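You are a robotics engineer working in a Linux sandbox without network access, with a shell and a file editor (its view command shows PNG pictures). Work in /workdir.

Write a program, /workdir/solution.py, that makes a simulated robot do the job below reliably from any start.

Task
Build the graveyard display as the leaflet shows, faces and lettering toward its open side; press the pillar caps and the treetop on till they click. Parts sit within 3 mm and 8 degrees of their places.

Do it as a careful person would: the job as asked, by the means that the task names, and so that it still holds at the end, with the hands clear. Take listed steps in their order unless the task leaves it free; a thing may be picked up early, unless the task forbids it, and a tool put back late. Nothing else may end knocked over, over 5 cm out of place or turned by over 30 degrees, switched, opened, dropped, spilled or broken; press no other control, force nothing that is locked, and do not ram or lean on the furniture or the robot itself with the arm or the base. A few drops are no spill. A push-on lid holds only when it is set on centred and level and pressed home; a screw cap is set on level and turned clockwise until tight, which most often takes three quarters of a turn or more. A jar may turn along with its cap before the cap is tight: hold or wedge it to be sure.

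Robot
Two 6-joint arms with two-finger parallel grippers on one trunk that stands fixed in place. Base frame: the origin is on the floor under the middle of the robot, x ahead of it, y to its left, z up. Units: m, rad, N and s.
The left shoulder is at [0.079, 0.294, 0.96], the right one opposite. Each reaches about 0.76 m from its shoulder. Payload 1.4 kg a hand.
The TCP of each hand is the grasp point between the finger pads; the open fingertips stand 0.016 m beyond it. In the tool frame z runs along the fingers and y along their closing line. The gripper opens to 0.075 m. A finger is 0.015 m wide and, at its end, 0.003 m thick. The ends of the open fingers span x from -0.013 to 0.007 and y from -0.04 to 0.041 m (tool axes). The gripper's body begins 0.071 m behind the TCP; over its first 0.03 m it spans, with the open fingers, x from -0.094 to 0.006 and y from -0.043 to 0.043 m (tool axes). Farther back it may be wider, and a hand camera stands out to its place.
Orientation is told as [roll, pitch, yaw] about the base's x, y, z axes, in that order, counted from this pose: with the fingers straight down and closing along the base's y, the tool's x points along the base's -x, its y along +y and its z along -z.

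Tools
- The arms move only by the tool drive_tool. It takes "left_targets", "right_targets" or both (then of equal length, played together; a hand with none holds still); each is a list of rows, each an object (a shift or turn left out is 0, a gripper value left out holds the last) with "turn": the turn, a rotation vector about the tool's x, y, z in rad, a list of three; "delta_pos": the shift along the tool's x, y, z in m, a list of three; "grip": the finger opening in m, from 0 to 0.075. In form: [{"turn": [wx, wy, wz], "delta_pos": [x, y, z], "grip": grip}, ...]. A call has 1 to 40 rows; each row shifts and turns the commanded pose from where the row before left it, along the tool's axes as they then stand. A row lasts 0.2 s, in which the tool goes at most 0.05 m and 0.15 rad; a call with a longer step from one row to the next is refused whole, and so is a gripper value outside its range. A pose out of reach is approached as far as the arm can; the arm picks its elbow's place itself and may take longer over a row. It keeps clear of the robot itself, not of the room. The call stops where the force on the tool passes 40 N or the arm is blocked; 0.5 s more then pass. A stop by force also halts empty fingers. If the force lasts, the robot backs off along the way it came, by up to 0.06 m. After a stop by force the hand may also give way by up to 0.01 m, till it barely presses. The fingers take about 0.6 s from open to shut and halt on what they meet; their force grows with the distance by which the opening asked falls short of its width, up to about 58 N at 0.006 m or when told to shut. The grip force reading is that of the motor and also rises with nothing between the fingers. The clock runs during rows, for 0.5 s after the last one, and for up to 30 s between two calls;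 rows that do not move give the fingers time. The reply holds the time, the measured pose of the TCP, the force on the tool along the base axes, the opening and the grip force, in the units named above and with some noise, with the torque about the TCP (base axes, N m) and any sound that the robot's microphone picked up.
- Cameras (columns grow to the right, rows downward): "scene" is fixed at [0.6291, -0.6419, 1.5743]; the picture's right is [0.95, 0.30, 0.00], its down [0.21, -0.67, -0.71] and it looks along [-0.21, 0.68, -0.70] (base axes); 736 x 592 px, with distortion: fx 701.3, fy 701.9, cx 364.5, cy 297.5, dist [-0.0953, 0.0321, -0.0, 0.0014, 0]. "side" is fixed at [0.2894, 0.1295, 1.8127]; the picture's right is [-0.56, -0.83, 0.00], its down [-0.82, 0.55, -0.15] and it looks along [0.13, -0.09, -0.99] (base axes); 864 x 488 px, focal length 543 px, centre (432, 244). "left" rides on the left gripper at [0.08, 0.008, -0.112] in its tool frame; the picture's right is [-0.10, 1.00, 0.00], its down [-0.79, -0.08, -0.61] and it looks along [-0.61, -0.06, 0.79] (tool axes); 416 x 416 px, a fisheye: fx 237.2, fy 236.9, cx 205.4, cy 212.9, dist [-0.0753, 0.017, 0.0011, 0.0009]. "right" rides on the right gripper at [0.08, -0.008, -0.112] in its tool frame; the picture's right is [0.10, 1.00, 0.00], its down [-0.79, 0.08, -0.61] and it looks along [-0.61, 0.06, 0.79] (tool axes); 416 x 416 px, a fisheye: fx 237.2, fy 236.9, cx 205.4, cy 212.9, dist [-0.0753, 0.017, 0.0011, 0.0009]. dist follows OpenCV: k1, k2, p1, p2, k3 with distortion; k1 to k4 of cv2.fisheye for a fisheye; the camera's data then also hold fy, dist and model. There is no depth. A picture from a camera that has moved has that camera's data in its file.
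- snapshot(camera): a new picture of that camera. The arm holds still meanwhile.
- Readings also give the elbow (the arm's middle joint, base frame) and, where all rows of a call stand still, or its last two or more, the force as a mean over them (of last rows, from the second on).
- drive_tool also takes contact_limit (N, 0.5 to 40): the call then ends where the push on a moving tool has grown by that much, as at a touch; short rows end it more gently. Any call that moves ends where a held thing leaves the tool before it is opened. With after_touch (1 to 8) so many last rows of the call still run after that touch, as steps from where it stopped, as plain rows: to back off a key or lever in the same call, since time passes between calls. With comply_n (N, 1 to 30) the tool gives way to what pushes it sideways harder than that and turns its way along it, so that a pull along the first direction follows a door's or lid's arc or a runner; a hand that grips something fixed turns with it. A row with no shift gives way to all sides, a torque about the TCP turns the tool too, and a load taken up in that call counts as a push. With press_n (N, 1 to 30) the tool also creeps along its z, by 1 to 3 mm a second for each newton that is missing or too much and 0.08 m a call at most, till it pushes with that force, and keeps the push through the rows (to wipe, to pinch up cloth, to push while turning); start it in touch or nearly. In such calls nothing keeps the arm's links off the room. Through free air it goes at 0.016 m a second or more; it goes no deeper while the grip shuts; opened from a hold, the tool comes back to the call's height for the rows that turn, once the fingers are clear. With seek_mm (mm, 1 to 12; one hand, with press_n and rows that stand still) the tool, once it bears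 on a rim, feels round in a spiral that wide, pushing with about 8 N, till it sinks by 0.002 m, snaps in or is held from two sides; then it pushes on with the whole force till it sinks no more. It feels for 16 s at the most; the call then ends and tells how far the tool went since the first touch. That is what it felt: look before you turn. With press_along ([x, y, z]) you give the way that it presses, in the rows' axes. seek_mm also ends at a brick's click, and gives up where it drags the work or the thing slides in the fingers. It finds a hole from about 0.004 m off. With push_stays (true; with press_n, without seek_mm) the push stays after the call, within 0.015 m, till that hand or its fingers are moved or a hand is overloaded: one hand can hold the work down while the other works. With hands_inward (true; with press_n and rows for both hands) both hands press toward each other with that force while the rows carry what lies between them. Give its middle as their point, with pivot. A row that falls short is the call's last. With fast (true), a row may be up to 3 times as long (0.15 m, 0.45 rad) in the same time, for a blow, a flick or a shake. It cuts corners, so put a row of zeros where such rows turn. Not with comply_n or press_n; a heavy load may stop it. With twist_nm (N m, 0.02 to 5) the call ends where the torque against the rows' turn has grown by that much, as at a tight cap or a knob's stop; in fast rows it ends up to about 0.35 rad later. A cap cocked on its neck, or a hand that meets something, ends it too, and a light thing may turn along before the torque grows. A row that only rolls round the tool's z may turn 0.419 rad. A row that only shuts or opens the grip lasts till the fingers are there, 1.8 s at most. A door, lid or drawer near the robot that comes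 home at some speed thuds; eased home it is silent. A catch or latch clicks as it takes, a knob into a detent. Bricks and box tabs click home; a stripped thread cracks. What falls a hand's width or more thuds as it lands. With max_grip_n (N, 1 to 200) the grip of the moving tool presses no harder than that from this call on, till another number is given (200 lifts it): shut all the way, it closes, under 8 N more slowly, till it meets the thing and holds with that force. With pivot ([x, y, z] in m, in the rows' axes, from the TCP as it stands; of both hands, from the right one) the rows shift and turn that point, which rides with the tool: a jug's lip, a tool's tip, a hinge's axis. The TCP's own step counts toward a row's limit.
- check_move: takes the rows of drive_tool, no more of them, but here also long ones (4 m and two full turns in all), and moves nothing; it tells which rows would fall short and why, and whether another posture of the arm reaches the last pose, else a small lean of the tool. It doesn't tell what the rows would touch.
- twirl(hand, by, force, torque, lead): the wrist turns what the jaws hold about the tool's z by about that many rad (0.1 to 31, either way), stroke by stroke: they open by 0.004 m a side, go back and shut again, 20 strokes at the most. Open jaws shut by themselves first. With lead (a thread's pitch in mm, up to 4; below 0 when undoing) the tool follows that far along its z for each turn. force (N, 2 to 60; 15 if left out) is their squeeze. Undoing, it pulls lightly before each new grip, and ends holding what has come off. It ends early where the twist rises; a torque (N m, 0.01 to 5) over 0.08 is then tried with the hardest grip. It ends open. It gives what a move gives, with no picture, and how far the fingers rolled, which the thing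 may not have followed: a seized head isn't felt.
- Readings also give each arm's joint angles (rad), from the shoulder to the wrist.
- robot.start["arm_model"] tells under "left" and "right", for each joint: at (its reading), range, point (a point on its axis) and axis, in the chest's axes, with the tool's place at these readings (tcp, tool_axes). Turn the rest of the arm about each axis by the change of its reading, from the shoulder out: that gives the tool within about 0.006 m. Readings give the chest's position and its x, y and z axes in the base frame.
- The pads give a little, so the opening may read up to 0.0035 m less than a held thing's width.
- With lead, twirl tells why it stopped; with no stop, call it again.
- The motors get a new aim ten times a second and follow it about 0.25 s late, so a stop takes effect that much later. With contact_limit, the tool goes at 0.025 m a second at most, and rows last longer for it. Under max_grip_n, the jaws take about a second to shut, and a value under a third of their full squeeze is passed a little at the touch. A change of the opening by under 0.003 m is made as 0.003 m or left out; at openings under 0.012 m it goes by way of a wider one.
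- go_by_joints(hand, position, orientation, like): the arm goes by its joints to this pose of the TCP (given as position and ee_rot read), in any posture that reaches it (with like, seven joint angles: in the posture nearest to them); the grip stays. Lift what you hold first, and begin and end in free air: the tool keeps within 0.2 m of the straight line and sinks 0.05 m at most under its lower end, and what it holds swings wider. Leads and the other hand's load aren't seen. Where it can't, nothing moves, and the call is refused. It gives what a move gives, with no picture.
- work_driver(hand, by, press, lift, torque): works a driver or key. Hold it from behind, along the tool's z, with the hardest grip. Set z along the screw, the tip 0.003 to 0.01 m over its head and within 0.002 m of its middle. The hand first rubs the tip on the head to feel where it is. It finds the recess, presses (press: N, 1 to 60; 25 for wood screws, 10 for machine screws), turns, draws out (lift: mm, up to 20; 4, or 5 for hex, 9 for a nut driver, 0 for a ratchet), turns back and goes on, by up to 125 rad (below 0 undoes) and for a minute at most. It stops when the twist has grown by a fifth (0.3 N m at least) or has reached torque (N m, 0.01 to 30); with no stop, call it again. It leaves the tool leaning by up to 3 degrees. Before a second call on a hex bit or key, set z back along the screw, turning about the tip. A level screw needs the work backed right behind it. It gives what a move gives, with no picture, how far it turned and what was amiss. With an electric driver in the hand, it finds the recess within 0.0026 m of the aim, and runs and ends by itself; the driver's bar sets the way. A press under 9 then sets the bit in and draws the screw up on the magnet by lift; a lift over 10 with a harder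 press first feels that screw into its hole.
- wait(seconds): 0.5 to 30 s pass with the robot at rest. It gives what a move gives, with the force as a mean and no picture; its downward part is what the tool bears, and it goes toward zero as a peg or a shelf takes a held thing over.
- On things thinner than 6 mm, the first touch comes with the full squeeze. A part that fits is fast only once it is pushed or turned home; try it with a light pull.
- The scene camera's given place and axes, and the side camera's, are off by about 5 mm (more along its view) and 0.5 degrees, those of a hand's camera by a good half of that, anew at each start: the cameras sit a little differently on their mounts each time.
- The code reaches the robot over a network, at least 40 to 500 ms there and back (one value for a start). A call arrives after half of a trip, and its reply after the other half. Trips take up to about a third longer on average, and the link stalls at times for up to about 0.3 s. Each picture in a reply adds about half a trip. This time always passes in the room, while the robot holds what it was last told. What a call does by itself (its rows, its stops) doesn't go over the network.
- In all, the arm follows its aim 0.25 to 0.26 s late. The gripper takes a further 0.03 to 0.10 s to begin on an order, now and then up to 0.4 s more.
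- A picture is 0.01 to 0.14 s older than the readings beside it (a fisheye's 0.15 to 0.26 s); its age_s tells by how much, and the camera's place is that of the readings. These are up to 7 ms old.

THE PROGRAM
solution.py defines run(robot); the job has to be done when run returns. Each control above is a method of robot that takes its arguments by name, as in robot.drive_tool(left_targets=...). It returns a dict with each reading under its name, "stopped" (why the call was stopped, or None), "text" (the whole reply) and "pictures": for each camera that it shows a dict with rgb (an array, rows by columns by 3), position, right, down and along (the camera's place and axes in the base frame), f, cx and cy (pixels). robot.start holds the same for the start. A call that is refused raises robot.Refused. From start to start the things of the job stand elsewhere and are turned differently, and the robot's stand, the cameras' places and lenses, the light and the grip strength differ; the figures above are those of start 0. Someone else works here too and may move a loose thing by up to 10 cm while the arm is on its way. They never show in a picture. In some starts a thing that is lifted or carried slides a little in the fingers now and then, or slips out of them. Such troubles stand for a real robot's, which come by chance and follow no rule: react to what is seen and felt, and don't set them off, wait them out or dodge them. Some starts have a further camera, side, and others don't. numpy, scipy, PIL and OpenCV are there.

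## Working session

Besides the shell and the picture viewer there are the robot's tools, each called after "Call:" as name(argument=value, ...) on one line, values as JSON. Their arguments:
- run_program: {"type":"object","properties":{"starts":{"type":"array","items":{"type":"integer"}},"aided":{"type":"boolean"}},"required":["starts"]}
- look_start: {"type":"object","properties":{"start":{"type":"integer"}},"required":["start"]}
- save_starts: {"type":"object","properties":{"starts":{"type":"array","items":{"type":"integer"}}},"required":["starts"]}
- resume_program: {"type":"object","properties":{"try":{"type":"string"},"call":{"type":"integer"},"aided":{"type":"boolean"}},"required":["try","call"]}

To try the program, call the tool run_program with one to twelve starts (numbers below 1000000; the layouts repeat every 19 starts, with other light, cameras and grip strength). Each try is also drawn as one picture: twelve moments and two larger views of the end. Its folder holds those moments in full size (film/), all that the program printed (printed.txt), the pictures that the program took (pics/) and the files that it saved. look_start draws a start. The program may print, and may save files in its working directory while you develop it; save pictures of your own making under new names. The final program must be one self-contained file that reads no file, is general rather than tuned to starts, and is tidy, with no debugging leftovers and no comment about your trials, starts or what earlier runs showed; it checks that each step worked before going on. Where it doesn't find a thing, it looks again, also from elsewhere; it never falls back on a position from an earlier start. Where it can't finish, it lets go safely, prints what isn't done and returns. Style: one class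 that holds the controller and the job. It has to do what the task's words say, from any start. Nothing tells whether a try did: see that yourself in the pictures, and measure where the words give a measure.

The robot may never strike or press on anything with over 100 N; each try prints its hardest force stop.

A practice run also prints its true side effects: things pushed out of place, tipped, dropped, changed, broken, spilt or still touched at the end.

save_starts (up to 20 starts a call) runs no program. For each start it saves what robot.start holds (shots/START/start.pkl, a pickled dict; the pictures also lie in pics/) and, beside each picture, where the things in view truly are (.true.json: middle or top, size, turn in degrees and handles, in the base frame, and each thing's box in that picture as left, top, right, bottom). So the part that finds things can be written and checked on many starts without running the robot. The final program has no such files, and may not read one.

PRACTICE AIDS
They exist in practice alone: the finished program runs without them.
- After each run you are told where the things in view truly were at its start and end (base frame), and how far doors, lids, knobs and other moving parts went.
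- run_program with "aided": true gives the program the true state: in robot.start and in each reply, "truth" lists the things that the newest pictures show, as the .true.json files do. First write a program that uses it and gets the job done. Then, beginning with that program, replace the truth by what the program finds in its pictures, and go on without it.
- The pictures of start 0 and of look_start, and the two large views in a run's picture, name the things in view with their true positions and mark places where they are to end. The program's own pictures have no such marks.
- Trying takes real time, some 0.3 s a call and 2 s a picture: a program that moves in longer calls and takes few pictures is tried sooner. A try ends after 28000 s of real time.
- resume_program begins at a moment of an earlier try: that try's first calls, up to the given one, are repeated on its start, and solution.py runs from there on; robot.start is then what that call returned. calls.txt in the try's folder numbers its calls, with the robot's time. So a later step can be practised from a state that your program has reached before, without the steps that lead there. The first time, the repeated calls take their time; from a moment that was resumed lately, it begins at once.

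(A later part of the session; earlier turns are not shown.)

Call:
run_program(starts=[348,349,350,351,352,353,354,355,356,357,358,359])

```text
start 348: the program ran to its end; ended at 1521 s after 714 calls; force stops 0; side effects: none; picture: runs/071_start348/film.png
truly, at the start (base frame, m): display plinth middle [0.574, 0.132, 0.753], turned -89.0 degrees; stone pillar middle [0.425, 0.283, 0.772], turned 27.0 degrees; stone pillar middle [0.457, 0.176, 0.772], turned 67.0 degrees; stone pillar middle [0.706, 0.357, 0.772], turned -50.0 degrees; stone pillar middle [0.458, 0.242, 0.772], turned -128.0 degrees; fence panel middle [0.635, 0.305, 0.766], turned -90.0 degrees; fence panel middle [0.597, 0.305, 0.766], turned -90.0 degrees; fence panel middle [0.559, 0.305, 0.766], turned -90.0 degrees; headstone middle [0.645, -0.223, 0.767], turned -15.0 degrees; stone cross middle [0.6, -0.091, 0.773], turned -90.0 degrees; tree trunk middle [0.6, -0.145, 0.78], turned -90.0 degrees; moss mound middle [0.649, -0.002, 0.753], turned -114.0 degrees; orange model pumpkin middle [0.52, 0.252, 0.755], turned 160.0 degrees; yellow model pumpkin middle [0.476, 0.337, 0.752], turned 94.0 degrees; model ghost middle [0.738, -0.182, 0.76], turned 156.0 degrees; tiny doll middle [0.449, 0.011, 0.762], turned -155.0 degrees
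truly, at the end (base frame, m): display plinth middle [0.44, 0.128, 0.753], turned -87.0 degrees; stone pillar middle [0.512, 0.064, 0.776], turned 3.0 degrees; stone pillar middle [0.504, 0.2, 0.776], turned -87.0 degrees; stone pillar middle [0.375, 0.057, 0.776], turned -177.0 degrees; stone pillar middle [0.368, 0.193, 0.776], turned 93.0 degrees; fence panel middle [0.443, 0.061, 0.778], turned -177.0 degrees; fence panel middle [0.437, 0.196, 0.778], turned -177.0 degrees; fence panel middle [0.508, 0.132, 0.778], turned 93.0 degrees; headstone middle [0.478, 0.127, 0.771], turned -88.0 degrees; stone cross middle [0.48, 0.089, 0.773], turned -87.0 degrees; tree trunk middle [0.474, 0.167, 0.779], turned -54.0 degrees; moss mound middle [0.444, 0.125, 0.757], turned 92.0 degrees; orange model pumpkin middle [0.437, 0.087, 0.771], turned 125.0 degrees; yellow model pumpkin middle [0.396, 0.162, 0.768], turned 69.0 degrees; model ghost middle [0.436, 0.167, 0.776], turned -85.0 degrees; tiny doll middle [0.392, 0.121, 0.778], turned -88.0 degrees
Setback: the headstone is not where it was.
Setback: the ghost has slipped out of the fingers.
Setback: the fingers do not get to the pillar.
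Setback: there is no room for the hand.
The graveyard display is built.

start 349: the program ran to its end; ended at 2147 s after 1008 calls; force stops 0; side effects: none; picture: runs/071_start349/film.png
truly, at the start (base frame, m): display plinth middle [0.609, 0.001, 0.753], turned -40.0 degrees; stone pillar middle [0.35, 0.056, 0.772], turned 129.0 degrees; stone pillar middle [0.537, 0.31, 0.772], turned -75.0 degrees; stone pillar middle [0.496, -0.08, 0.772], turned -39.0 degrees; stone pillar middle [0.377, 0.105, 0.772], turned 14.0 degrees; fence panel middle [0.516, 0.17, 0.766], turned -45.0 degrees; fence panel middle [0.489, 0.143, 0.766], turned -45.0 degrees; fence panel middle [0.462, 0.116, 0.766], turned -45.0 degrees; headstone middle [0.564, 0.166, 0.767], turned 111.0 degrees; stone cross middle [0.771, -0.135, 0.773], turned -45.0 degrees; tree trunk middle [0.81, -0.173, 0.78], turned -45.0 degrees; moss mound middle [0.427, -0.088, 0.753], turned -79.0 degrees; orange model pumpkin middle [0.559, -0.238, 0.755], turned 52.0 degrees; yellow model pumpkin middle [0.621, -0.224, 0.752], turned 99.0 degrees; model ghost middle [0.448, 0.022, 0.76], turned 160.0 degrees; tiny doll middle [0.581, -0.19, 0.762], turned 87.0 degrees
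truly, at the end (base frame, m): display plinth middle [0.494, -0.089, 0.753], turned -39.0 degrees; stone pillar middle [0.484, 0.007, 0.776], turned 141.0 degrees; stone pillar middle [0.504, -0.185, 0.776], turned -129.0 degrees; stone pillar middle [0.399, -0.099, 0.776], turned -39.0 degrees; stone pillar middle [0.59, -0.079, 0.776], turned -39.0 degrees; fence panel middle [0.547, -0.132, 0.778], turned -129.0 degrees; fence panel middle [0.441, -0.047, 0.778], turned -129.0 degrees; fence panel middle [0.537, -0.037, 0.778], turned -39.0 degrees; headstone middle [0.521, -0.062, 0.771], turned -39.0 degrees; stone cross middle [0.55, -0.086, 0.773], turned -40.0 degrees; tree trunk middle [0.489, -0.038, 0.779], turned 87.0 degrees; moss mound middle [0.499, -0.088, 0.757], turned -39.0 degrees; orange model pumpkin middle [0.522, -0.119, 0.771], turned -86.0 degrees; yellow model pumpkin middle [0.44, -0.098, 0.768], turned 145.0 degrees; model ghost middle [0.463, -0.067, 0.776], turned -39.0 degrees; tiny doll middle [0.468, -0.13, 0.778], turned -38.0 degrees
Setback: there is no room for the hand.
Setback: the cross does not go in.
Setback: the cross is not where it was.
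Setback: the trunk does not go in.
Setback: there is no room for the hand.
Setback: the trunk has slipped out of the fingers.
The graveyard display is built.

start 350: the program ran to its end; ended at 3200 s after 1820 calls; force stops 0; side effects: none; picture: runs/071_start350/film.png
truly, at the start (base frame, m): display plinth middle [0.595, 0.121, 0.753], turned -93.0 degrees; stone pillar middle [0.419, 0.39, 0.772], turned 149.0 degrees; stone pillar middle [0.5, 0.363, 0.772], turned -5.0 degrees; stone pillar middle [0.464, 0.301, 0.772], turned -54.0 degrees; stone pillar middle [0.396, 0.236, 0.772], turned 110.0 degrees; fence panel middle [0.635, 0.305, 0.766], turned -90.0 degrees; fence panel middle [0.597, 0.305, 0.766], turned -90.0 degrees; fence panel middle [0.559, 0.305, 0.766], turned -90.0 degrees; headstone middle [0.454, -0.126, 0.767], turned -126.0 degrees; stone cross middle [0.6, -0.091, 0.773], turned -90.0 degrees; tree trunk middle [0.6, -0.145, 0.78], turned -90.0 degrees; moss mound middle [0.431, -0.07, 0.753], turned 176.0 degrees; orange model pumpkin middle [0.39, -0.019, 0.755], turned 92.0 degrees; yellow model pumpkin middle [0.468, 0.127, 0.752], turned -55.0 degrees; model ghost middle [0.543, 0.0, 0.76], turned -116.0 degrees; tiny doll middle [0.494, -0.02, 0.762], turned -154.0 degrees
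truly, at the end (base frame, m): display plinth middle [0.458, 0.123, 0.753], turned -90.0 degrees; stone pillar middle [0.419, 0.39, 0.772], turned 149.0 degrees; stone pillar middle [0.5, 0.363, 0.772], turned -5.0 degrees; stone pillar middle [0.464, 0.301, 0.772], turned -54.0 degrees; stone pillar middle [0.396, 0.236, 0.772], turned 110.0 degrees; fence panel middle [0.635, 0.305, 0.766], turned -90.0 degrees; fence panel middle [0.597, 0.305, 0.766], turned -90.0 degrees; fence panel middle [0.559, 0.305, 0.766], turned -90.0 degrees; headstone middle [0.454, -0.126, 0.767], turned -126.0 degrees; stone cross middle [0.6, -0.091, 0.773], turned -90.0 degrees; tree trunk middle [0.6, -0.145, 0.78], turned -90.0 degrees; moss mound middle [0.431, -0.07, 0.753], turned 176.0 degrees; orange model pumpkin middle [0.19, -0.038, 0.058], turned -68.0 degrees; yellow model pumpkin middle [0.415, 0.159, 0.768], turned -62.0 degrees; model ghost middle [0.543, 0.0, 0.76], turned -116.0 degrees; tiny doll middle [0.494, -0.02, 0.762], turned -154.0 degrees
Setback: the orange pumpkin has slipped out of the fingers.
Setback: the orange pumpkin is not held as it should be.
Setback: the orange pumpkin is not held as it should be.
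Setback: the orange pumpkin does not go in.
Setback: the orange pumpkin does not go in.
Setback: the orange pumpkin does not go in.
Setback: the orange pumpkin does not go in.
Setback: the orange pumpkin is not held as it should be.
Setback: the orange pumpkin is not held as it should be.
Setback: the orange pumpkin is not where it was.
Setback: the orange pumpkin does not go in.
Setback: the orange pumpkin does not go in.
Setback: the orange pumpkin is not held as it should be.
Setback: the orange pumpkin does not go in.
Setback: the orange pumpkin is not held as it should be.
Setback: the orange pumpkin is not held as it should be.
Setback: the orange pumpkin is not where it was.
Setback: the orange pumpkin does not go in.
Setback: the orange pumpkin does not go in.
Setback: the orange pumpkin does not go in.
Setback: the orange pumpkin does not go in.
Setback: the orange pumpkin does not go in.
Setback: the orange pumpkin does not go in.
Setback: the orange pumpkin does not go in.
Setback: the orange pumpkin does not go in.
Setback: the orange pumpkin has slipped out of the fingers.
Setback: no orange pumpkin is to be found.
Setback: no orange pumpkin is to be found.
Setback: no orange pumpkin is to be found.
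Setback: no orange pumpkin is to be found.
Setback: no orange pumpkin is to be found.
Not done: orange pumpkin, mound, cross, headstone, doll, ghost, trunk, back left pillar, back right pillar, front left pillar, front right pillar, back fence, left fence, right fence, back left cap, back right cap, front left cap, front right cap, treetop.

start 351: the program ran to its end; ended at 1576 s after 716 calls; force stops 0; side effects: none; picture: runs/071_start351/film.png
truly, at the start (base frame, m): display plinth middle [0.615, 0.004, 0.753], turned -85.0 degrees; stone pillar middle [0.442, 0.208, 0.772], turned 154.0 degrees; stone pillar middle [0.534, 0.183, 0.772], turned 24.0 degrees; stone pillar middle [0.804, 0.235, 0.772], turned 28.0 degrees; stone pillar middle [0.491, 0.225, 0.772], turned -103.0 degrees; fence panel middle [0.685, 0.205, 0.766], turned -90.0 degrees; fence panel middle [0.647, 0.205, 0.766], turned -90.0 degrees; fence panel middle [0.609, 0.205, 0.766], turned -90.0 degrees; headstone middle [0.492, 0.065, 0.767], turned -175.0 degrees; stone cross middle [0.65, -0.191, 0.773], turned -90.0 degrees; tree trunk middle [0.65, -0.245, 0.78], turned -90.0 degrees; moss mound middle [0.531, -0.196, 0.753], turned -41.0 degrees; orange model pumpkin middle [0.438, -0.261, 0.755], turned -95.0 degrees; yellow model pumpkin middle [0.439, -0.032, 0.752], turned -13.0 degrees; model ghost middle [0.493, -0.012, 0.76], turned 170.0 degrees; tiny doll middle [0.569, -0.251, 0.762], turned -30.0 degrees
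truly, at the end (base frame, m): display plinth middle [0.483, 0.009, 0.753], turned -82.0 degrees; stone pillar middle [0.541, 0.085, 0.776], turned -172.0 degrees; stone pillar middle [0.406, 0.067, 0.776], turned -82.0 degrees; stone pillar middle [0.425, -0.068, 0.776], turned 8.0 degrees; stone pillar middle [0.559, -0.049, 0.776], turned -82.0 degrees; fence panel middle [0.473, 0.076, 0.778], turned 8.0 degrees; fence panel middle [0.493, -0.059, 0.778], turned 8.0 degrees; fence panel middle [0.55, 0.017, 0.778], turned -82.0 degrees; headstone middle [0.521, 0.01, 0.771], turned -82.0 degrees; stone cross middle [0.527, -0.027, 0.773], turned -82.0 degrees; tree trunk middle [0.514, 0.049, 0.779], turned -58.0 degrees; moss mound middle [0.488, 0.005, 0.757], turned 98.0 degrees; orange model pumpkin middle [0.483, -0.032, 0.771], turned 109.0 degrees; yellow model pumpkin middle [0.437, 0.039, 0.768], turned -6.0 degrees; model ghost middle [0.476, 0.046, 0.776], turned -81.0 degrees; tiny doll middle [0.436, -0.003, 0.778], turned -84.0 degrees
Setback: no way to move the pillar.
The graveyard display is built.

start 352: the program ran to its end; ended at 1530 s after 710 calls; force stops 0; side effects: none; picture: runs/071_start352/film.png
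truly, at the start (base frame, m): display plinth middle [0.645, 0.046, 0.753], turned -95.0 degrees; stone pillar middle [0.464, 0.19, 0.772], turned 2.0 degrees; stone pillar middle [0.523, 0.325, 0.772], turned 10.0 degrees; stone pillar middle [0.55, 0.267, 0.772], turned 120.0 degrees; stone pillar middle [0.525, 0.167, 0.772], turned -103.0 degrees; fence panel middle [0.685, 0.255, 0.766], turned -90.0 degrees; fence panel middle [0.647, 0.255, 0.766], turned -90.0 degrees; fence panel middle [0.609, 0.255, 0.766], turned -90.0 degrees; headstone middle [0.413, 0.189, 0.767], turned -87.0 degrees; stone cross middle [0.65, -0.141, 0.773], turned -90.0 degrees; tree trunk middle [0.65, -0.195, 0.78], turned -90.0 degrees; moss mound middle [0.472, 0.119, 0.753], turned 68.0 degrees; orange model pumpkin middle [0.528, -0.189, 0.755], turned -29.0 degrees; yellow model pumpkin middle [0.529, -0.086, 0.752], turned -163.0 degrees; model ghost middle [0.528, -0.136, 0.76], turned 107.0 degrees; tiny doll middle [0.71, -0.094, 0.762], turned -59.0 degrees
truly, at the end (base frame, m): display plinth middle [0.486, 0.049, 0.753], turned -92.0 degrees; stone pillar middle [0.556, 0.114, 0.776], turned -2.0 degrees; stone pillar middle [0.551, -0.021, 0.776], turned -2.0 degrees; stone pillar middle [0.415, -0.016, 0.776], turned 88.0 degrees; stone pillar middle [0.42, 0.12, 0.776], turned 87.0 degrees; fence panel middle [0.488, 0.117, 0.778], turned -3.0 degrees; fence panel middle [0.482, -0.019, 0.778], turned -2.0 degrees; fence panel middle [0.553, 0.047, 0.778], turned -92.0 degrees; headstone middle [0.524, 0.044, 0.771], turned -92.0 degrees; stone cross middle [0.522, 0.006, 0.773], turned -92.0 degrees; tree trunk middle [0.523, 0.084, 0.779], turned -60.0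 degrees; moss mound middle [0.489, 0.046, 0.757], turned 87.0 degrees; orange model pumpkin middle [0.478, 0.008, 0.771], turned 14.0 degrees; yellow model pumpkin middle [0.446, 0.087, 0.768], turned -129.0 degrees; model ghost middle [0.485, 0.088, 0.776], turned -92.0 degrees; tiny doll middle [0.437, 0.046, 0.778], turned -92.0 degrees
The graveyard display is built.

start 353: the program ran to its end; ended at 1318 s after 640 calls; force stops 0; side effects: none; picture: runs/071_start353/film.png
truly, at the start (base frame, m): display plinth middle [0.545, 0.077, 0.753], turned -97.0 degrees; stone pillar middle [0.444, 0.347, 0.772], turned 5.0 degrees; stone pillar middle [0.454, 0.225, 0.772], turned 66.0 degrees; stone pillar middle [0.375, 0.27, 0.772], turned 3.0 degrees; stone pillar middle [0.676, 0.336, 0.772], turned 88.0 degrees; fence panel middle [0.635, 0.255, 0.766], turned -90.0 degrees; fence panel middle [0.597, 0.255, 0.766], turned -90.0 degrees; fence panel middle [0.559, 0.255, 0.766], turned -90.0 degrees; headstone middle [0.483, -0.145, 0.767], turned -160.0 degrees; stone cross middle [0.6, -0.141, 0.773], turned -90.0 degrees; tree trunk middle [0.6, -0.195, 0.78], turned -90.0 degrees; moss mound middle [0.664, -0.06, 0.753], turned 73.0 degrees; orange model pumpkin middle [0.398, 0.046, 0.755], turned 96.0 degrees; yellow model pumpkin middle [0.385, 0.112, 0.752], turned 1.0 degrees; model ghost middle [0.411, -0.134, 0.76], turned 99.0 degrees; tiny doll middle [0.668, -0.181, 0.762], turned 165.0 degrees
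truly, at the end (base frame, m): display plinth middle [0.449, 0.041, 0.753], turned -94.0 degrees; stone pillar middle [0.521, 0.104, 0.776], turned -4.0 degrees; stone pillar middle [0.513, -0.031, 0.776], turned 86.0 degrees; stone pillar middle [0.386, 0.114, 0.776], turned -4.0 degrees; stone pillar middle [0.377, -0.022, 0.776], turned -4.0 degrees; fence panel middle [0.445, -0.027, 0.778], turned -4.0 degrees; fence panel middle [0.454, 0.109, 0.778], turned -4.0 degrees; fence panel middle [0.517, 0.037, 0.778], turned -94.0 degrees; headstone middle [0.487, 0.035, 0.771], turned -93.0 degrees; stone cross middle [0.484, -0.003, 0.773], turned -94.0 degrees; tree trunk middle [0.487, 0.075, 0.779], turned -70.0 degrees; moss mound middle [0.452, 0.038, 0.757], turned 86.0 degrees; orange model pumpkin middle [0.44, 0.001, 0.771], turned 94.0 degrees; yellow model pumpkin middle [0.409, 0.08, 0.768], turned -153.0 degrees; model ghost middle [0.449, 0.08, 0.776], turned -94.0 degrees; tiny doll middle [0.4, 0.039, 0.778], turned -92.0 degrees
The graveyard display is built.

start 354: the program ran to its end; ended at 1230 s after 574 calls; force stops 0; side effects: none; picture: runs/071_start354/film.png
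truly, at the start (base frame, m): display plinth middle [0.452, 0.124, 0.753], turned -89.0 degrees; stone pillar middle [0.404, 0.416, 0.772], turned 75.0 degrees; stone pillar middle [0.309, 0.263, 0.772], turned -4.0 degrees; stone pillar middle [0.606, 0.354, 0.772], turned -170.0 degrees; stone pillar middle [0.35, 0.243, 0.772], turned 163.0 degrees; fence panel middle [0.535, 0.305, 0.766], turned -90.0 degrees; fence panel middle [0.497, 0.305, 0.766], turned -90.0 degrees; fence panel middle [0.459, 0.305, 0.766], turned -90.0 degrees; headstone middle [0.521, -0.247, 0.767], turned 119.0 degrees; stone cross middle [0.5, -0.091, 0.773], turned -90.0 degrees; tree trunk middle [0.5, -0.145, 0.78], turned -90.0 degrees; moss mound middle [0.573, 0.123, 0.753], turned -12.0 degrees; orange model pumpkin middle [0.377, -0.045, 0.755], turned 12.0 degrees; yellow model pumpkin middle [0.571, 0.043, 0.752], turned -152.0 degrees; model ghost middle [0.304, -0.001, 0.76], turned -12.0 degrees; tiny doll middle [0.314, 0.182, 0.762], turned -76.0 degrees
truly, at the end (base frame, m): display plinth middle [0.452, 0.124, 0.753], turned -89.0 degrees; stone pillar middle [0.519, 0.193, 0.776], turned 91.0 degrees; stone pillar middle [0.521, 0.057, 0.776], turned 91.0 degrees; stone pillar middle [0.385, 0.055, 0.776], turned 91.0 degrees; stone pillar middle [0.383, 0.191, 0.776], turned 91.0 degrees; fence panel middle [0.453, 0.056, 0.778], turned -179.0 degrees; fence panel middle [0.451, 0.192, 0.778], turned -179.0 degrees; fence panel middle [0.52, 0.125, 0.778], turned 91.0 degrees; headstone middle [0.49, 0.12, 0.771], turned -89.0 degrees; stone cross middle [0.491, 0.083, 0.773], turned -89.0 degrees; tree trunk middle [0.488, 0.16, 0.779], turned -55.0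 degrees; moss mound middle [0.456, 0.12, 0.757], turned -89.0 degrees; orange model pumpkin middle [0.446, 0.082, 0.771], turned -151.0 degrees; yellow model pumpkin middle [0.41, 0.158, 0.768], turned -117.0 degrees; model ghost middle [0.449, 0.162, 0.776], turned -91.0 degrees; tiny doll middle [0.404, 0.117, 0.778], turned -90.0 degrees
Setback: there is no room for the hand.
Setback: no way to move the cap.
The graveyard display is built.

start 355: the program ran to its end; ended at 1564 s after 691 calls; force stops 0; side effects: none; picture: runs/071_start355/film.png
truly, at the start (base frame, m): display plinth middle [0.376, 0.064, 0.753], turned -86.0 degrees; stone pillar middle [0.293, 0.188, 0.772], turned -106.0 degrees; stone pillar middle [0.313, 0.292, 0.772], turned 161.0 degrees; stone pillar middle [0.544, 0.345, 0.772], turned -51.0 degrees; stone pillar middle [0.59, 0.304, 0.772], turned 29.0 degrees; fence panel middle [0.485, 0.255, 0.766], turned -90.0 degrees; fence panel middle [0.447, 0.255, 0.766], turned -90.0 degrees; fence panel middle [0.409, 0.255, 0.766], turned -90.0 degrees; headstone middle [0.375, -0.125, 0.767], turned 29.0 degrees; stone cross middle [0.45, -0.141, 0.773], turned -90.0 degrees; tree trunk middle [0.45, -0.195, 0.78], turned -90.0 degrees; moss mound middle [0.235, 0.027, 0.753], turned -140.0 degrees; orange model pumpkin middle [0.294, -0.089, 0.755], turned -107.0 degrees; yellow model pumpkin middle [0.509, -0.147, 0.752], turned 106.0 degrees; model ghost middle [0.363, -0.236, 0.76], turned -176.0 degrees; tiny doll middle [0.354, -0.168, 0.762], turned -3.0 degrees
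truly, at the end (base frame, m): display plinth middle [0.374, 0.063, 0.753], turned -87.0 degrees; stone pillar middle [0.31, -0.008, 0.776], turned 93.0 degrees; stone pillar middle [0.438, 0.135, 0.776], turned 93.0 degrees; stone pillar middle [0.446, 0.0, 0.776], turned -87.0 degrees; stone pillar middle [0.302, 0.128, 0.776], turned 3.0 degrees; fence panel middle [0.378, -0.004, 0.778], turned 3.0 degrees; fence panel middle [0.37, 0.131, 0.778], turned 3.0 degrees; fence panel middle [0.442, 0.068, 0.778], turned -87.0 degrees; headstone middle [0.412, 0.061, 0.771], turned -87.0 degrees; stone cross middle [0.414, 0.024, 0.773], turned -87.0 degrees; tree trunk middle [0.408, 0.102, 0.779], turned -39.0 degrees; moss mound middle [0.378, 0.06, 0.757], turned -87.0 degrees; orange model pumpkin middle [0.371, 0.022, 0.771], turned 105.0 degrees; yellow model pumpkin middle [0.33, 0.098, 0.768], turned -43.0 degrees; model ghost middle [0.37, 0.101, 0.776], turned -87.0 degrees; tiny doll middle [0.326, 0.055, 0.778], turned -87.0 degrees
Setback: the pillar does not go in.
Setback: the fingers did not get the pillar.
Setback: no clear route.
The graveyard display is built.

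start 356: the program ran to its end; ended at 1659 s after 768 calls; force stops 0; side effects: none; picture: runs/071_start356/film.png
truly, at the start (base frame, m): display plinth middle [0.628, 0.05, 0.753], turned -85.0 degrees; stone pillar middle [0.47, 0.09, 0.772], turned -4.0 degrees; stone pillar middle [0.518, 0.202, 0.772], turned 145.0 degrees; stone pillar middle [0.473, 0.355, 0.772], turned -124.0 degrees; stone pillar middle [0.475, -0.022, 0.772], turned -178.0 degrees; fence panel middle [0.685, 0.255, 0.766], turned -90.0 degrees; fence panel middle [0.647, 0.255, 0.766], turned -90.0 degrees; fence panel middle [0.609, 0.255, 0.766], turned -90.0 degrees; headstone middle [0.491, -0.072, 0.767], turned -62.0 degrees; stone cross middle [0.65, -0.141, 0.773], turned -90.0 degrees; tree trunk middle [0.65, -0.195, 0.78], turned -90.0 degrees; moss mound middle [0.44, -0.18, 0.753], turned -103.0 degrees; orange model pumpkin middle [0.589, -0.103, 0.755], turned 155.0 degrees; yellow model pumpkin middle [0.431, -0.014, 0.752], turned -44.0 degrees; model ghost middle [0.506, 0.252, 0.76], turned 99.0 degrees; tiny doll middle [0.445, -0.126, 0.762], turned -110.0 degrees
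truly, at the end (base frame, m): display plinth middle [0.484, 0.086, 0.753], turned -86.0 degrees; stone pillar middle [0.547, 0.158, 0.776], turned 4.0 degrees; stone pillar middle [0.411, 0.149, 0.776], turned -176.0 degrees; stone pillar middle [0.557, 0.023, 0.776], turned -86.0 degrees; stone pillar middle [0.422, 0.013, 0.776], turned -176.0 degrees; fence panel middle [0.478, 0.153, 0.778], turned 4.0 degrees; fence panel middle [0.49, 0.018, 0.778], turned 4.0 degrees; fence panel middle [0.552, 0.09, 0.778], turned -85.0 degrees; headstone middle [0.523, 0.084, 0.771], turned -85.0 degrees; stone cross middle [0.525, 0.047, 0.773], turned -84.0 degrees; tree trunk middle [0.518, 0.124, 0.779], turned -2.0 degrees; moss mound middle [0.489, 0.082, 0.757], turned -86.0 degrees; orange model pumpkin middle [0.482, 0.045, 0.771], turned 177.0 degrees; yellow model pumpkin middle [0.44, 0.119, 0.768], turned -24.0 degrees; model ghost middle [0.479, 0.123, 0.776], turned -86.0 degrees; tiny doll middle [0.437, 0.076, 0.778], turned -85.0 degrees
Setback: there is no room for the hand.
Setback: the trunk does not go in.
Setback: there is no room for the hand.
Setback: there is no room for the hand.
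The graveyard display is built.

start 357: the program ran to its end; ended at 1279 s after 633 calls; force stops 0; side effects: none; picture: runs/071_start357/film.png
truly, at the start (base frame, m): display plinth middle [0.605, -0.022, 0.753], turned 82.0 degrees; stone pillar middle [0.531, 0.159, 0.772], turned 28.0 degrees; stone pillar middle [0.485, 0.028, 0.772], turned -173.0 degrees; stone pillar middle [0.484, 0.118, 0.772], turned -16.0 degrees; stone pillar middle [0.458, 0.188, 0.772], turned -152.0 degrees; fence panel middle [0.685, 0.155, 0.766], turned -90.0 degrees; fence panel middle [0.647, 0.155, 0.766], turned -90.0 degrees; fence panel middle [0.609, 0.155, 0.766], turned -90.0 degrees; headstone middle [0.443, -0.177, 0.767], turned 121.0 degrees; stone cross middle [0.65, -0.241, 0.773], turned -90.0 degrees; tree trunk middle [0.65, -0.295, 0.78], turned -90.0 degrees; moss mound middle [0.554, -0.244, 0.753], turned 33.0 degrees; orange model pumpkin middle [0.461, -0.039, 0.755], turned -43.0 degrees; yellow model pumpkin middle [0.694, -0.209, 0.752], turned 82.0 degrees; model ghost middle [0.448, -0.104, 0.76], turned -173.0 degrees; tiny doll middle [0.46, -0.274, 0.762], turned -44.0 degrees
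truly, at the end (base frame, m): display plinth middle [0.498, -0.003, 0.753], turned 80.0 degrees; stone pillar middle [0.577, 0.053, 0.776], turned -10.0 degrees; stone pillar middle [0.554, -0.081, 0.776], turned 170.0 degrees; stone pillar middle [0.443, 0.076, 0.776], turned -10.0 degrees; stone pillar middle [0.419, -0.058, 0.776], turned 170.0 degrees; fence panel middle [0.51, 0.065, 0.778], turned -10.0 degrees; fence panel middle [0.486, -0.069, 0.778], turned -10.0 degrees; fence panel middle [0.431, 0.008, 0.778], turned -100.0 degrees; headstone middle [0.462, 0.008, 0.771], turned 80.0 degrees; stone cross middle [0.468, 0.046, 0.773], turned -99.0 degrees; tree trunk middle [0.457, -0.032, 0.779], turned -29.0 degrees; moss mound middle [0.495, 0.002, 0.757], turned 80.0 degrees; orange model pumpkin middle [0.511, 0.037, 0.771], turned 39.0 degrees; yellow model pumpkin middle [0.534, -0.045, 0.768], turned 89.0 degrees; model ghost middle [0.494, -0.04, 0.776], turned 80.0 degrees; tiny doll middle [0.548, -0.005, 0.778], turned 80.0 degrees
Setback: the fingers do not get to the treetop.
The graveyard display is built.

start 358: the program ran to its end; ended at 6140 s after 2963 calls; force stops 0; side effects: yard cap on the floor; picture: runs/071_start358/film.png
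truly, at the start (base frame, m): display plinth middle [0.546, 0.081, 0.753], turned -92.0 degrees; stone pillar middle [0.662, 0.352, 0.772], turned 143.0 degrees; stone pillar middle [0.357, 0.262, 0.772], turned -5.0 degrees; stone pillar middle [0.418, 0.228, 0.772], turned 111.0 degrees; stone pillar middle [0.448, 0.307, 0.772], turned 26.0 degrees; fence panel middle [0.585, 0.255, 0.766], turned -90.0 degrees; fence panel middle [0.547, 0.255, 0.766], turned -90.0 degrees; fence panel middle [0.509, 0.255, 0.766], turned -90.0 degrees; headstone middle [0.481, -0.067, 0.767], turned 153.0 degrees; stone cross middle [0.55, -0.141, 0.773], turned -90.0 degrees; tree trunk middle [0.55, -0.195, 0.78], turned -90.0 degrees; moss mound middle [0.363, 0.001, 0.753], turned 126.0 degrees; orange model pumpkin middle [0.439, -0.196, 0.755], turned -5.0 degrees; yellow model pumpkin middle [0.613, -0.16, 0.752], turned 120.0 degrees; model ghost middle [0.471, -0.113, 0.76], turned -153.0 degrees; tiny doll middle [0.368, -0.14, 0.762], turned -112.0 degrees
truly, at the end (base frame, m): display plinth middle [0.415, 0.095, 0.753], turned -91.0 degrees; stone pillar middle [0.346, 0.028, 0.776], turned 89.0 degrees; stone pillar middle [0.485, 0.161, 0.776], turned -1.0 degrees; stone pillar middle [0.482, 0.025, 0.776], turned 89.0 degrees; stone pillar middle [0.349, 0.164, 0.776], turned -1.0 degrees; fence panel middle [0.413, 0.027, 0.778], turned -1.0 degrees; fence panel middle [0.418, 0.162, 0.778], turned -1.0 degrees; fence panel middle [0.484, 0.094, 0.778], turned -91.0 degrees; headstone middle [0.454, 0.09, 0.771], turned -91.0 degrees; stone cross middle [0.452, 0.052, 0.773], turned -91.0 degrees; tree trunk middle [0.452, 0.13, 0.779], turned -47.0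 degrees; moss mound middle [0.419, 0.09, 0.757], turned 89.0 degrees; orange model pumpkin middle [0.408, 0.053, 0.771], turned 57.0 degrees; yellow model pumpkin middle [0.375, 0.132, 0.768], turned 160.0 degrees; model ghost middle [0.414, 0.133, 0.776], turned -91.0 degrees; tiny doll middle [0.367, 0.09, 0.778], turned -90.0 degrees
Setback: the cap has slipped out of the fingers.
Setback: the fingers did not get the orange pumpkin.
Setback: the orange pumpkin is not where it was.
Setback: the cap does not go in.
Setback: the fingers did not get the cap.
Setback: the cap does not go in.
Setback: the cap does not go in.
Setback: the cap does not go in.
Setback: the cap does not go in.
Setback: the cap has slipped out of the fingers.
Setback: the cap does not go in.
Setback: the cap does not go in.
Setback: the cap does not go in.
Setback: the cap does not go in.
Setback: the cap does not go in.
Setback: the cap does not go in.
Setback: the cap does not go in.
Setback: the cap does not go in.
Setback: the cap does not go in.
Setback: the cap does not go in.
Setback: the cap does not go in.
Setback: the cap does not go in.
Setback: the cap does not go in.
Setback: the cap does not go in.
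Setback: the fingers did not get the cap.
Setback: there is no room for the hand.
Setback: the cap does not go in.
Setback: the cap does not go in.
Setback: the cap does not go in.
Setback: the cap does not go in.
Setback: the cap does not go in.
Not done: front left cap, front right cap, treetop.

start 359: the program ran to its end; ended at 1348 s after 646 calls; force stops 0; side effects: none; picture: runs/071_start359/film.png
truly, at the start (base frame, m): display plinth middle [0.567, 0.113, 0.753], turned -90.0 degrees; stone pillar middle [0.413, 0.227, 0.772], turned -149.0 degrees; stone pillar middle [0.507, 0.285, 0.772], turned -49.0 degrees; stone pillar middle [0.499, -0.02, 0.772], turned 74.0 degrees; stone pillar middle [0.503, 0.348, 0.772], turned -59.0 degrees; fence panel middle [0.635, 0.305, 0.766], turned -90.0 degrees; fence panel middle [0.597, 0.305, 0.766], turned -90.0 degrees; fence panel middle [0.559, 0.305, 0.766], turned -90.0 degrees; headstone middle [0.485, 0.231, 0.767], turned -91.0 degrees; stone cross middle [0.6, -0.091, 0.773], turned -90.0 degrees; tree trunk middle [0.6, -0.145, 0.78], turned -90.0 degrees; moss mound middle [0.447, 0.149, 0.753], turned -76.0 degrees; orange model pumpkin middle [0.386, -0.088, 0.755], turned 97.0 degrees; yellow model pumpkin middle [0.378, -0.159, 0.752], turned -115.0 degrees; model ghost middle [0.64, -0.183, 0.76], turned -165.0 degrees; tiny doll middle [0.645, -0.011, 0.762], turned -144.0 degrees
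truly, at the end (base frame, m): display plinth middle [0.45, 0.116, 0.753], turned -89.0 degrees; stone pillar middle [0.517, 0.185, 0.776], turned -179.0 degrees; stone pillar middle [0.381, 0.184, 0.776], turned -89.0 degrees; stone pillar middle [0.383, 0.047, 0.776], turned 1.0 degrees; stone pillar middle [0.519, 0.049, 0.776], turned -89.0 degrees; fence panel middle [0.452, 0.048, 0.778], turned 1.0 degrees; fence panel middle [0.45, 0.184, 0.778], turned 1.0 degrees; fence panel middle [0.518, 0.117, 0.778], turned 91.0 degrees; headstone middle [0.488, 0.113, 0.771], turned -89.0 degrees; stone cross middle [0.488, 0.075, 0.773], turned -89.0 degrees; tree trunk middle [0.486, 0.153, 0.779], turned -43.0 degrees; moss mound middle [0.454, 0.113, 0.757], turned -89.0 degrees; orange model pumpkin middle [0.444, 0.075, 0.771], turned 125.0 degrees; yellow model pumpkin middle [0.407, 0.152, 0.768], turned -45.0 degrees; model ghost middle [0.448, 0.154, 0.776], turned -91.0 degrees; tiny doll middle [0.402, 0.11, 0.778], turned -88.0 degrees
The graveyard display is built.
```

```bash
cd /workdir; cat tools/pic.py; cat tools/off.py | head -80; cat tools/res.sh; cat tmp/main.py; ls runs/071_start350/pics | head -8; ls runs/071_start350/pics | wc -l
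```

```text
import sys,glob,cv2,numpy as np
sys.path.insert(0,'/workdir/tools'); from tile import tile
# pic.py RUN call... : the pictures taken at these calls (snapshot calls), cropped
d='/workdir/runs/'+sys.argv[1]; snaps=[int(l.split()[0]) for l in open(d+'/calls.txt') if 'snapshot' in l]
fs=[f for f in sorted(glob.glob(d+'/pics/*.png'),key=lambda f:int(f.split('/')[-1].split('_')[0]) if f.split('/')[-1][0].isdigit() else 0) if '/000_' not in f and '_end' not in f]
full='full' in sys.argv; snaps=snaps[-len(fs):]; ims=[]; names=[]
for n in [int(x) for x in sys.argv[2:] if x!='full']:
    k=int(np.argmin(np.abs(np.array(snaps)-n))); im=cv2.imread(fs[k])[::-1,::-1]
    im=im if full else cv2.resize(im[120:340,100:320],None,fx=1.5,fy=1.5,interpolation=cv2.INTER_CUBIC)
    ims.append((255*(im/255.)**.7).astype('uint8')); names.append(str(snaps[k]))
print(len(fs),len(snaps)); cv2.imwrite('/workdir/tmp/a.png',tile(ims,4 if not full else 3,names))
# offline: exec(open('tools/off.py').read()); s=load('034_start1')
import os,glob,sys
os.environ['OPENBLAS_NUM_THREADS']='1'
exec(compile(''.join(open(f).read() for f in sorted(glob.glob('/workdir/src/[a-y]_*.py'))+['/workdir/tools/dev.py']),'/workdir/tmp/all.py','exec'))
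open('/workdir/tmp/all.py','w').write(''.join(open(f).read() for f in sorted(glob.glob('/workdir/src/[a-y]_*.py'))+['/workdir/tools/dev.py']))
class NoRobot:
    start={}
    class Refused(Exception): pass
def load(run,n=None):
    fs=sorted(glob.glob(f'/workdir/runs/{run}/state_*.pkl')); f=fs[-1] if n is None else [x for x in fs if int(x[-8:-4])<=n][-1]
    print(f); return restored(Dev,NoRobot(),f)
import json
class Replay:
    """Gives the recorded pictures of a run by call number."""
    start={}
    class Refused(Exception): pass
    def __init__(s,run):
        d='/workdir/runs/'+run; snaps=[int(l.split()[0]) for l in open(d+'/calls.txt') if 'snapshot' in l]
        fs=[f for f in sorted(glob.glob(d+'/pics/*.png'),key=lambda f:int(f.split('/')[-1].split('_')[0]) if f.split('/')[-1][0].isdigit() else 0) if '/000_' not in f and '_end' not in f]
        s.files=dict(zip(snaps[-len(fs):],fs)); s.at=0
    def snapshot(s,camera):
        f=s.files[s.at]; p=json.load(open(f[:-4]+'.json')); p['rgb']=cv2.imread(f)[...,::-1]; s.last=p
        if 'centre' in p: p['cx'],p['cy']=p['centre']
        return {'pictures':{camera:p}}
def shot(s,R,arm,n):
    s.robot.r=R; R.at=n; s.robot.n=n-1; return s.snapshot(arm)
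def shot2(s,R,n):
    R.at=n; name='left' if 'left' in R.files[n] else 'right'; arm=s.arms[name=='right']; p=R.snapshot(name)['pictures'][name]
    arm.position=(inverse(arm_root(arm.side)) @ given_pose(p) @ inverse(CAMERA_MOUNTS[arm.side]))[:3,3]; arm.gap=.075; arm.way=np.zeros(6); s.wander(arm,.3); return shot(s,R,arm,n)
def true_of(st,word):
    T=json.load(open(glob.glob(f'/workdir/shots/{st}/pics/*scene.true.json')[0])); T=T['things'] if isinstance(T,dict) else T
    return [t for t in T if word in t['name']]
#!/bin/bash
# res.sh RUN CALL [pics]
cd /workdir; (printf "STATE='/workdir/runs/$1/state_%04d.pkl'; PICS=${3:-False}\n" $2; cat tmp/r.py) > tmp/r2.py; ls runs/$1/state_$(printf %04d $2).pkl && tools/mk.sh tmp/r2.py
def run(robot):
    import traceback
    s=begin(robot); s.pics=False
    try: s.build()
    except BaseException: print(traceback.format_exc(-3))
    s.say('END t',s.robot.t,'cpu %.0f'%time.process_time(),'real %.0f'%(time.time()-T0),'mem',resource.getrusage(0).ru_maxrss//1000)
    print('\n'*3000)
000_left.json
000_left.png
000_right.json
000_right.png
000_scene.json
000_scene.png
000_side.json
000_side.png
542
```

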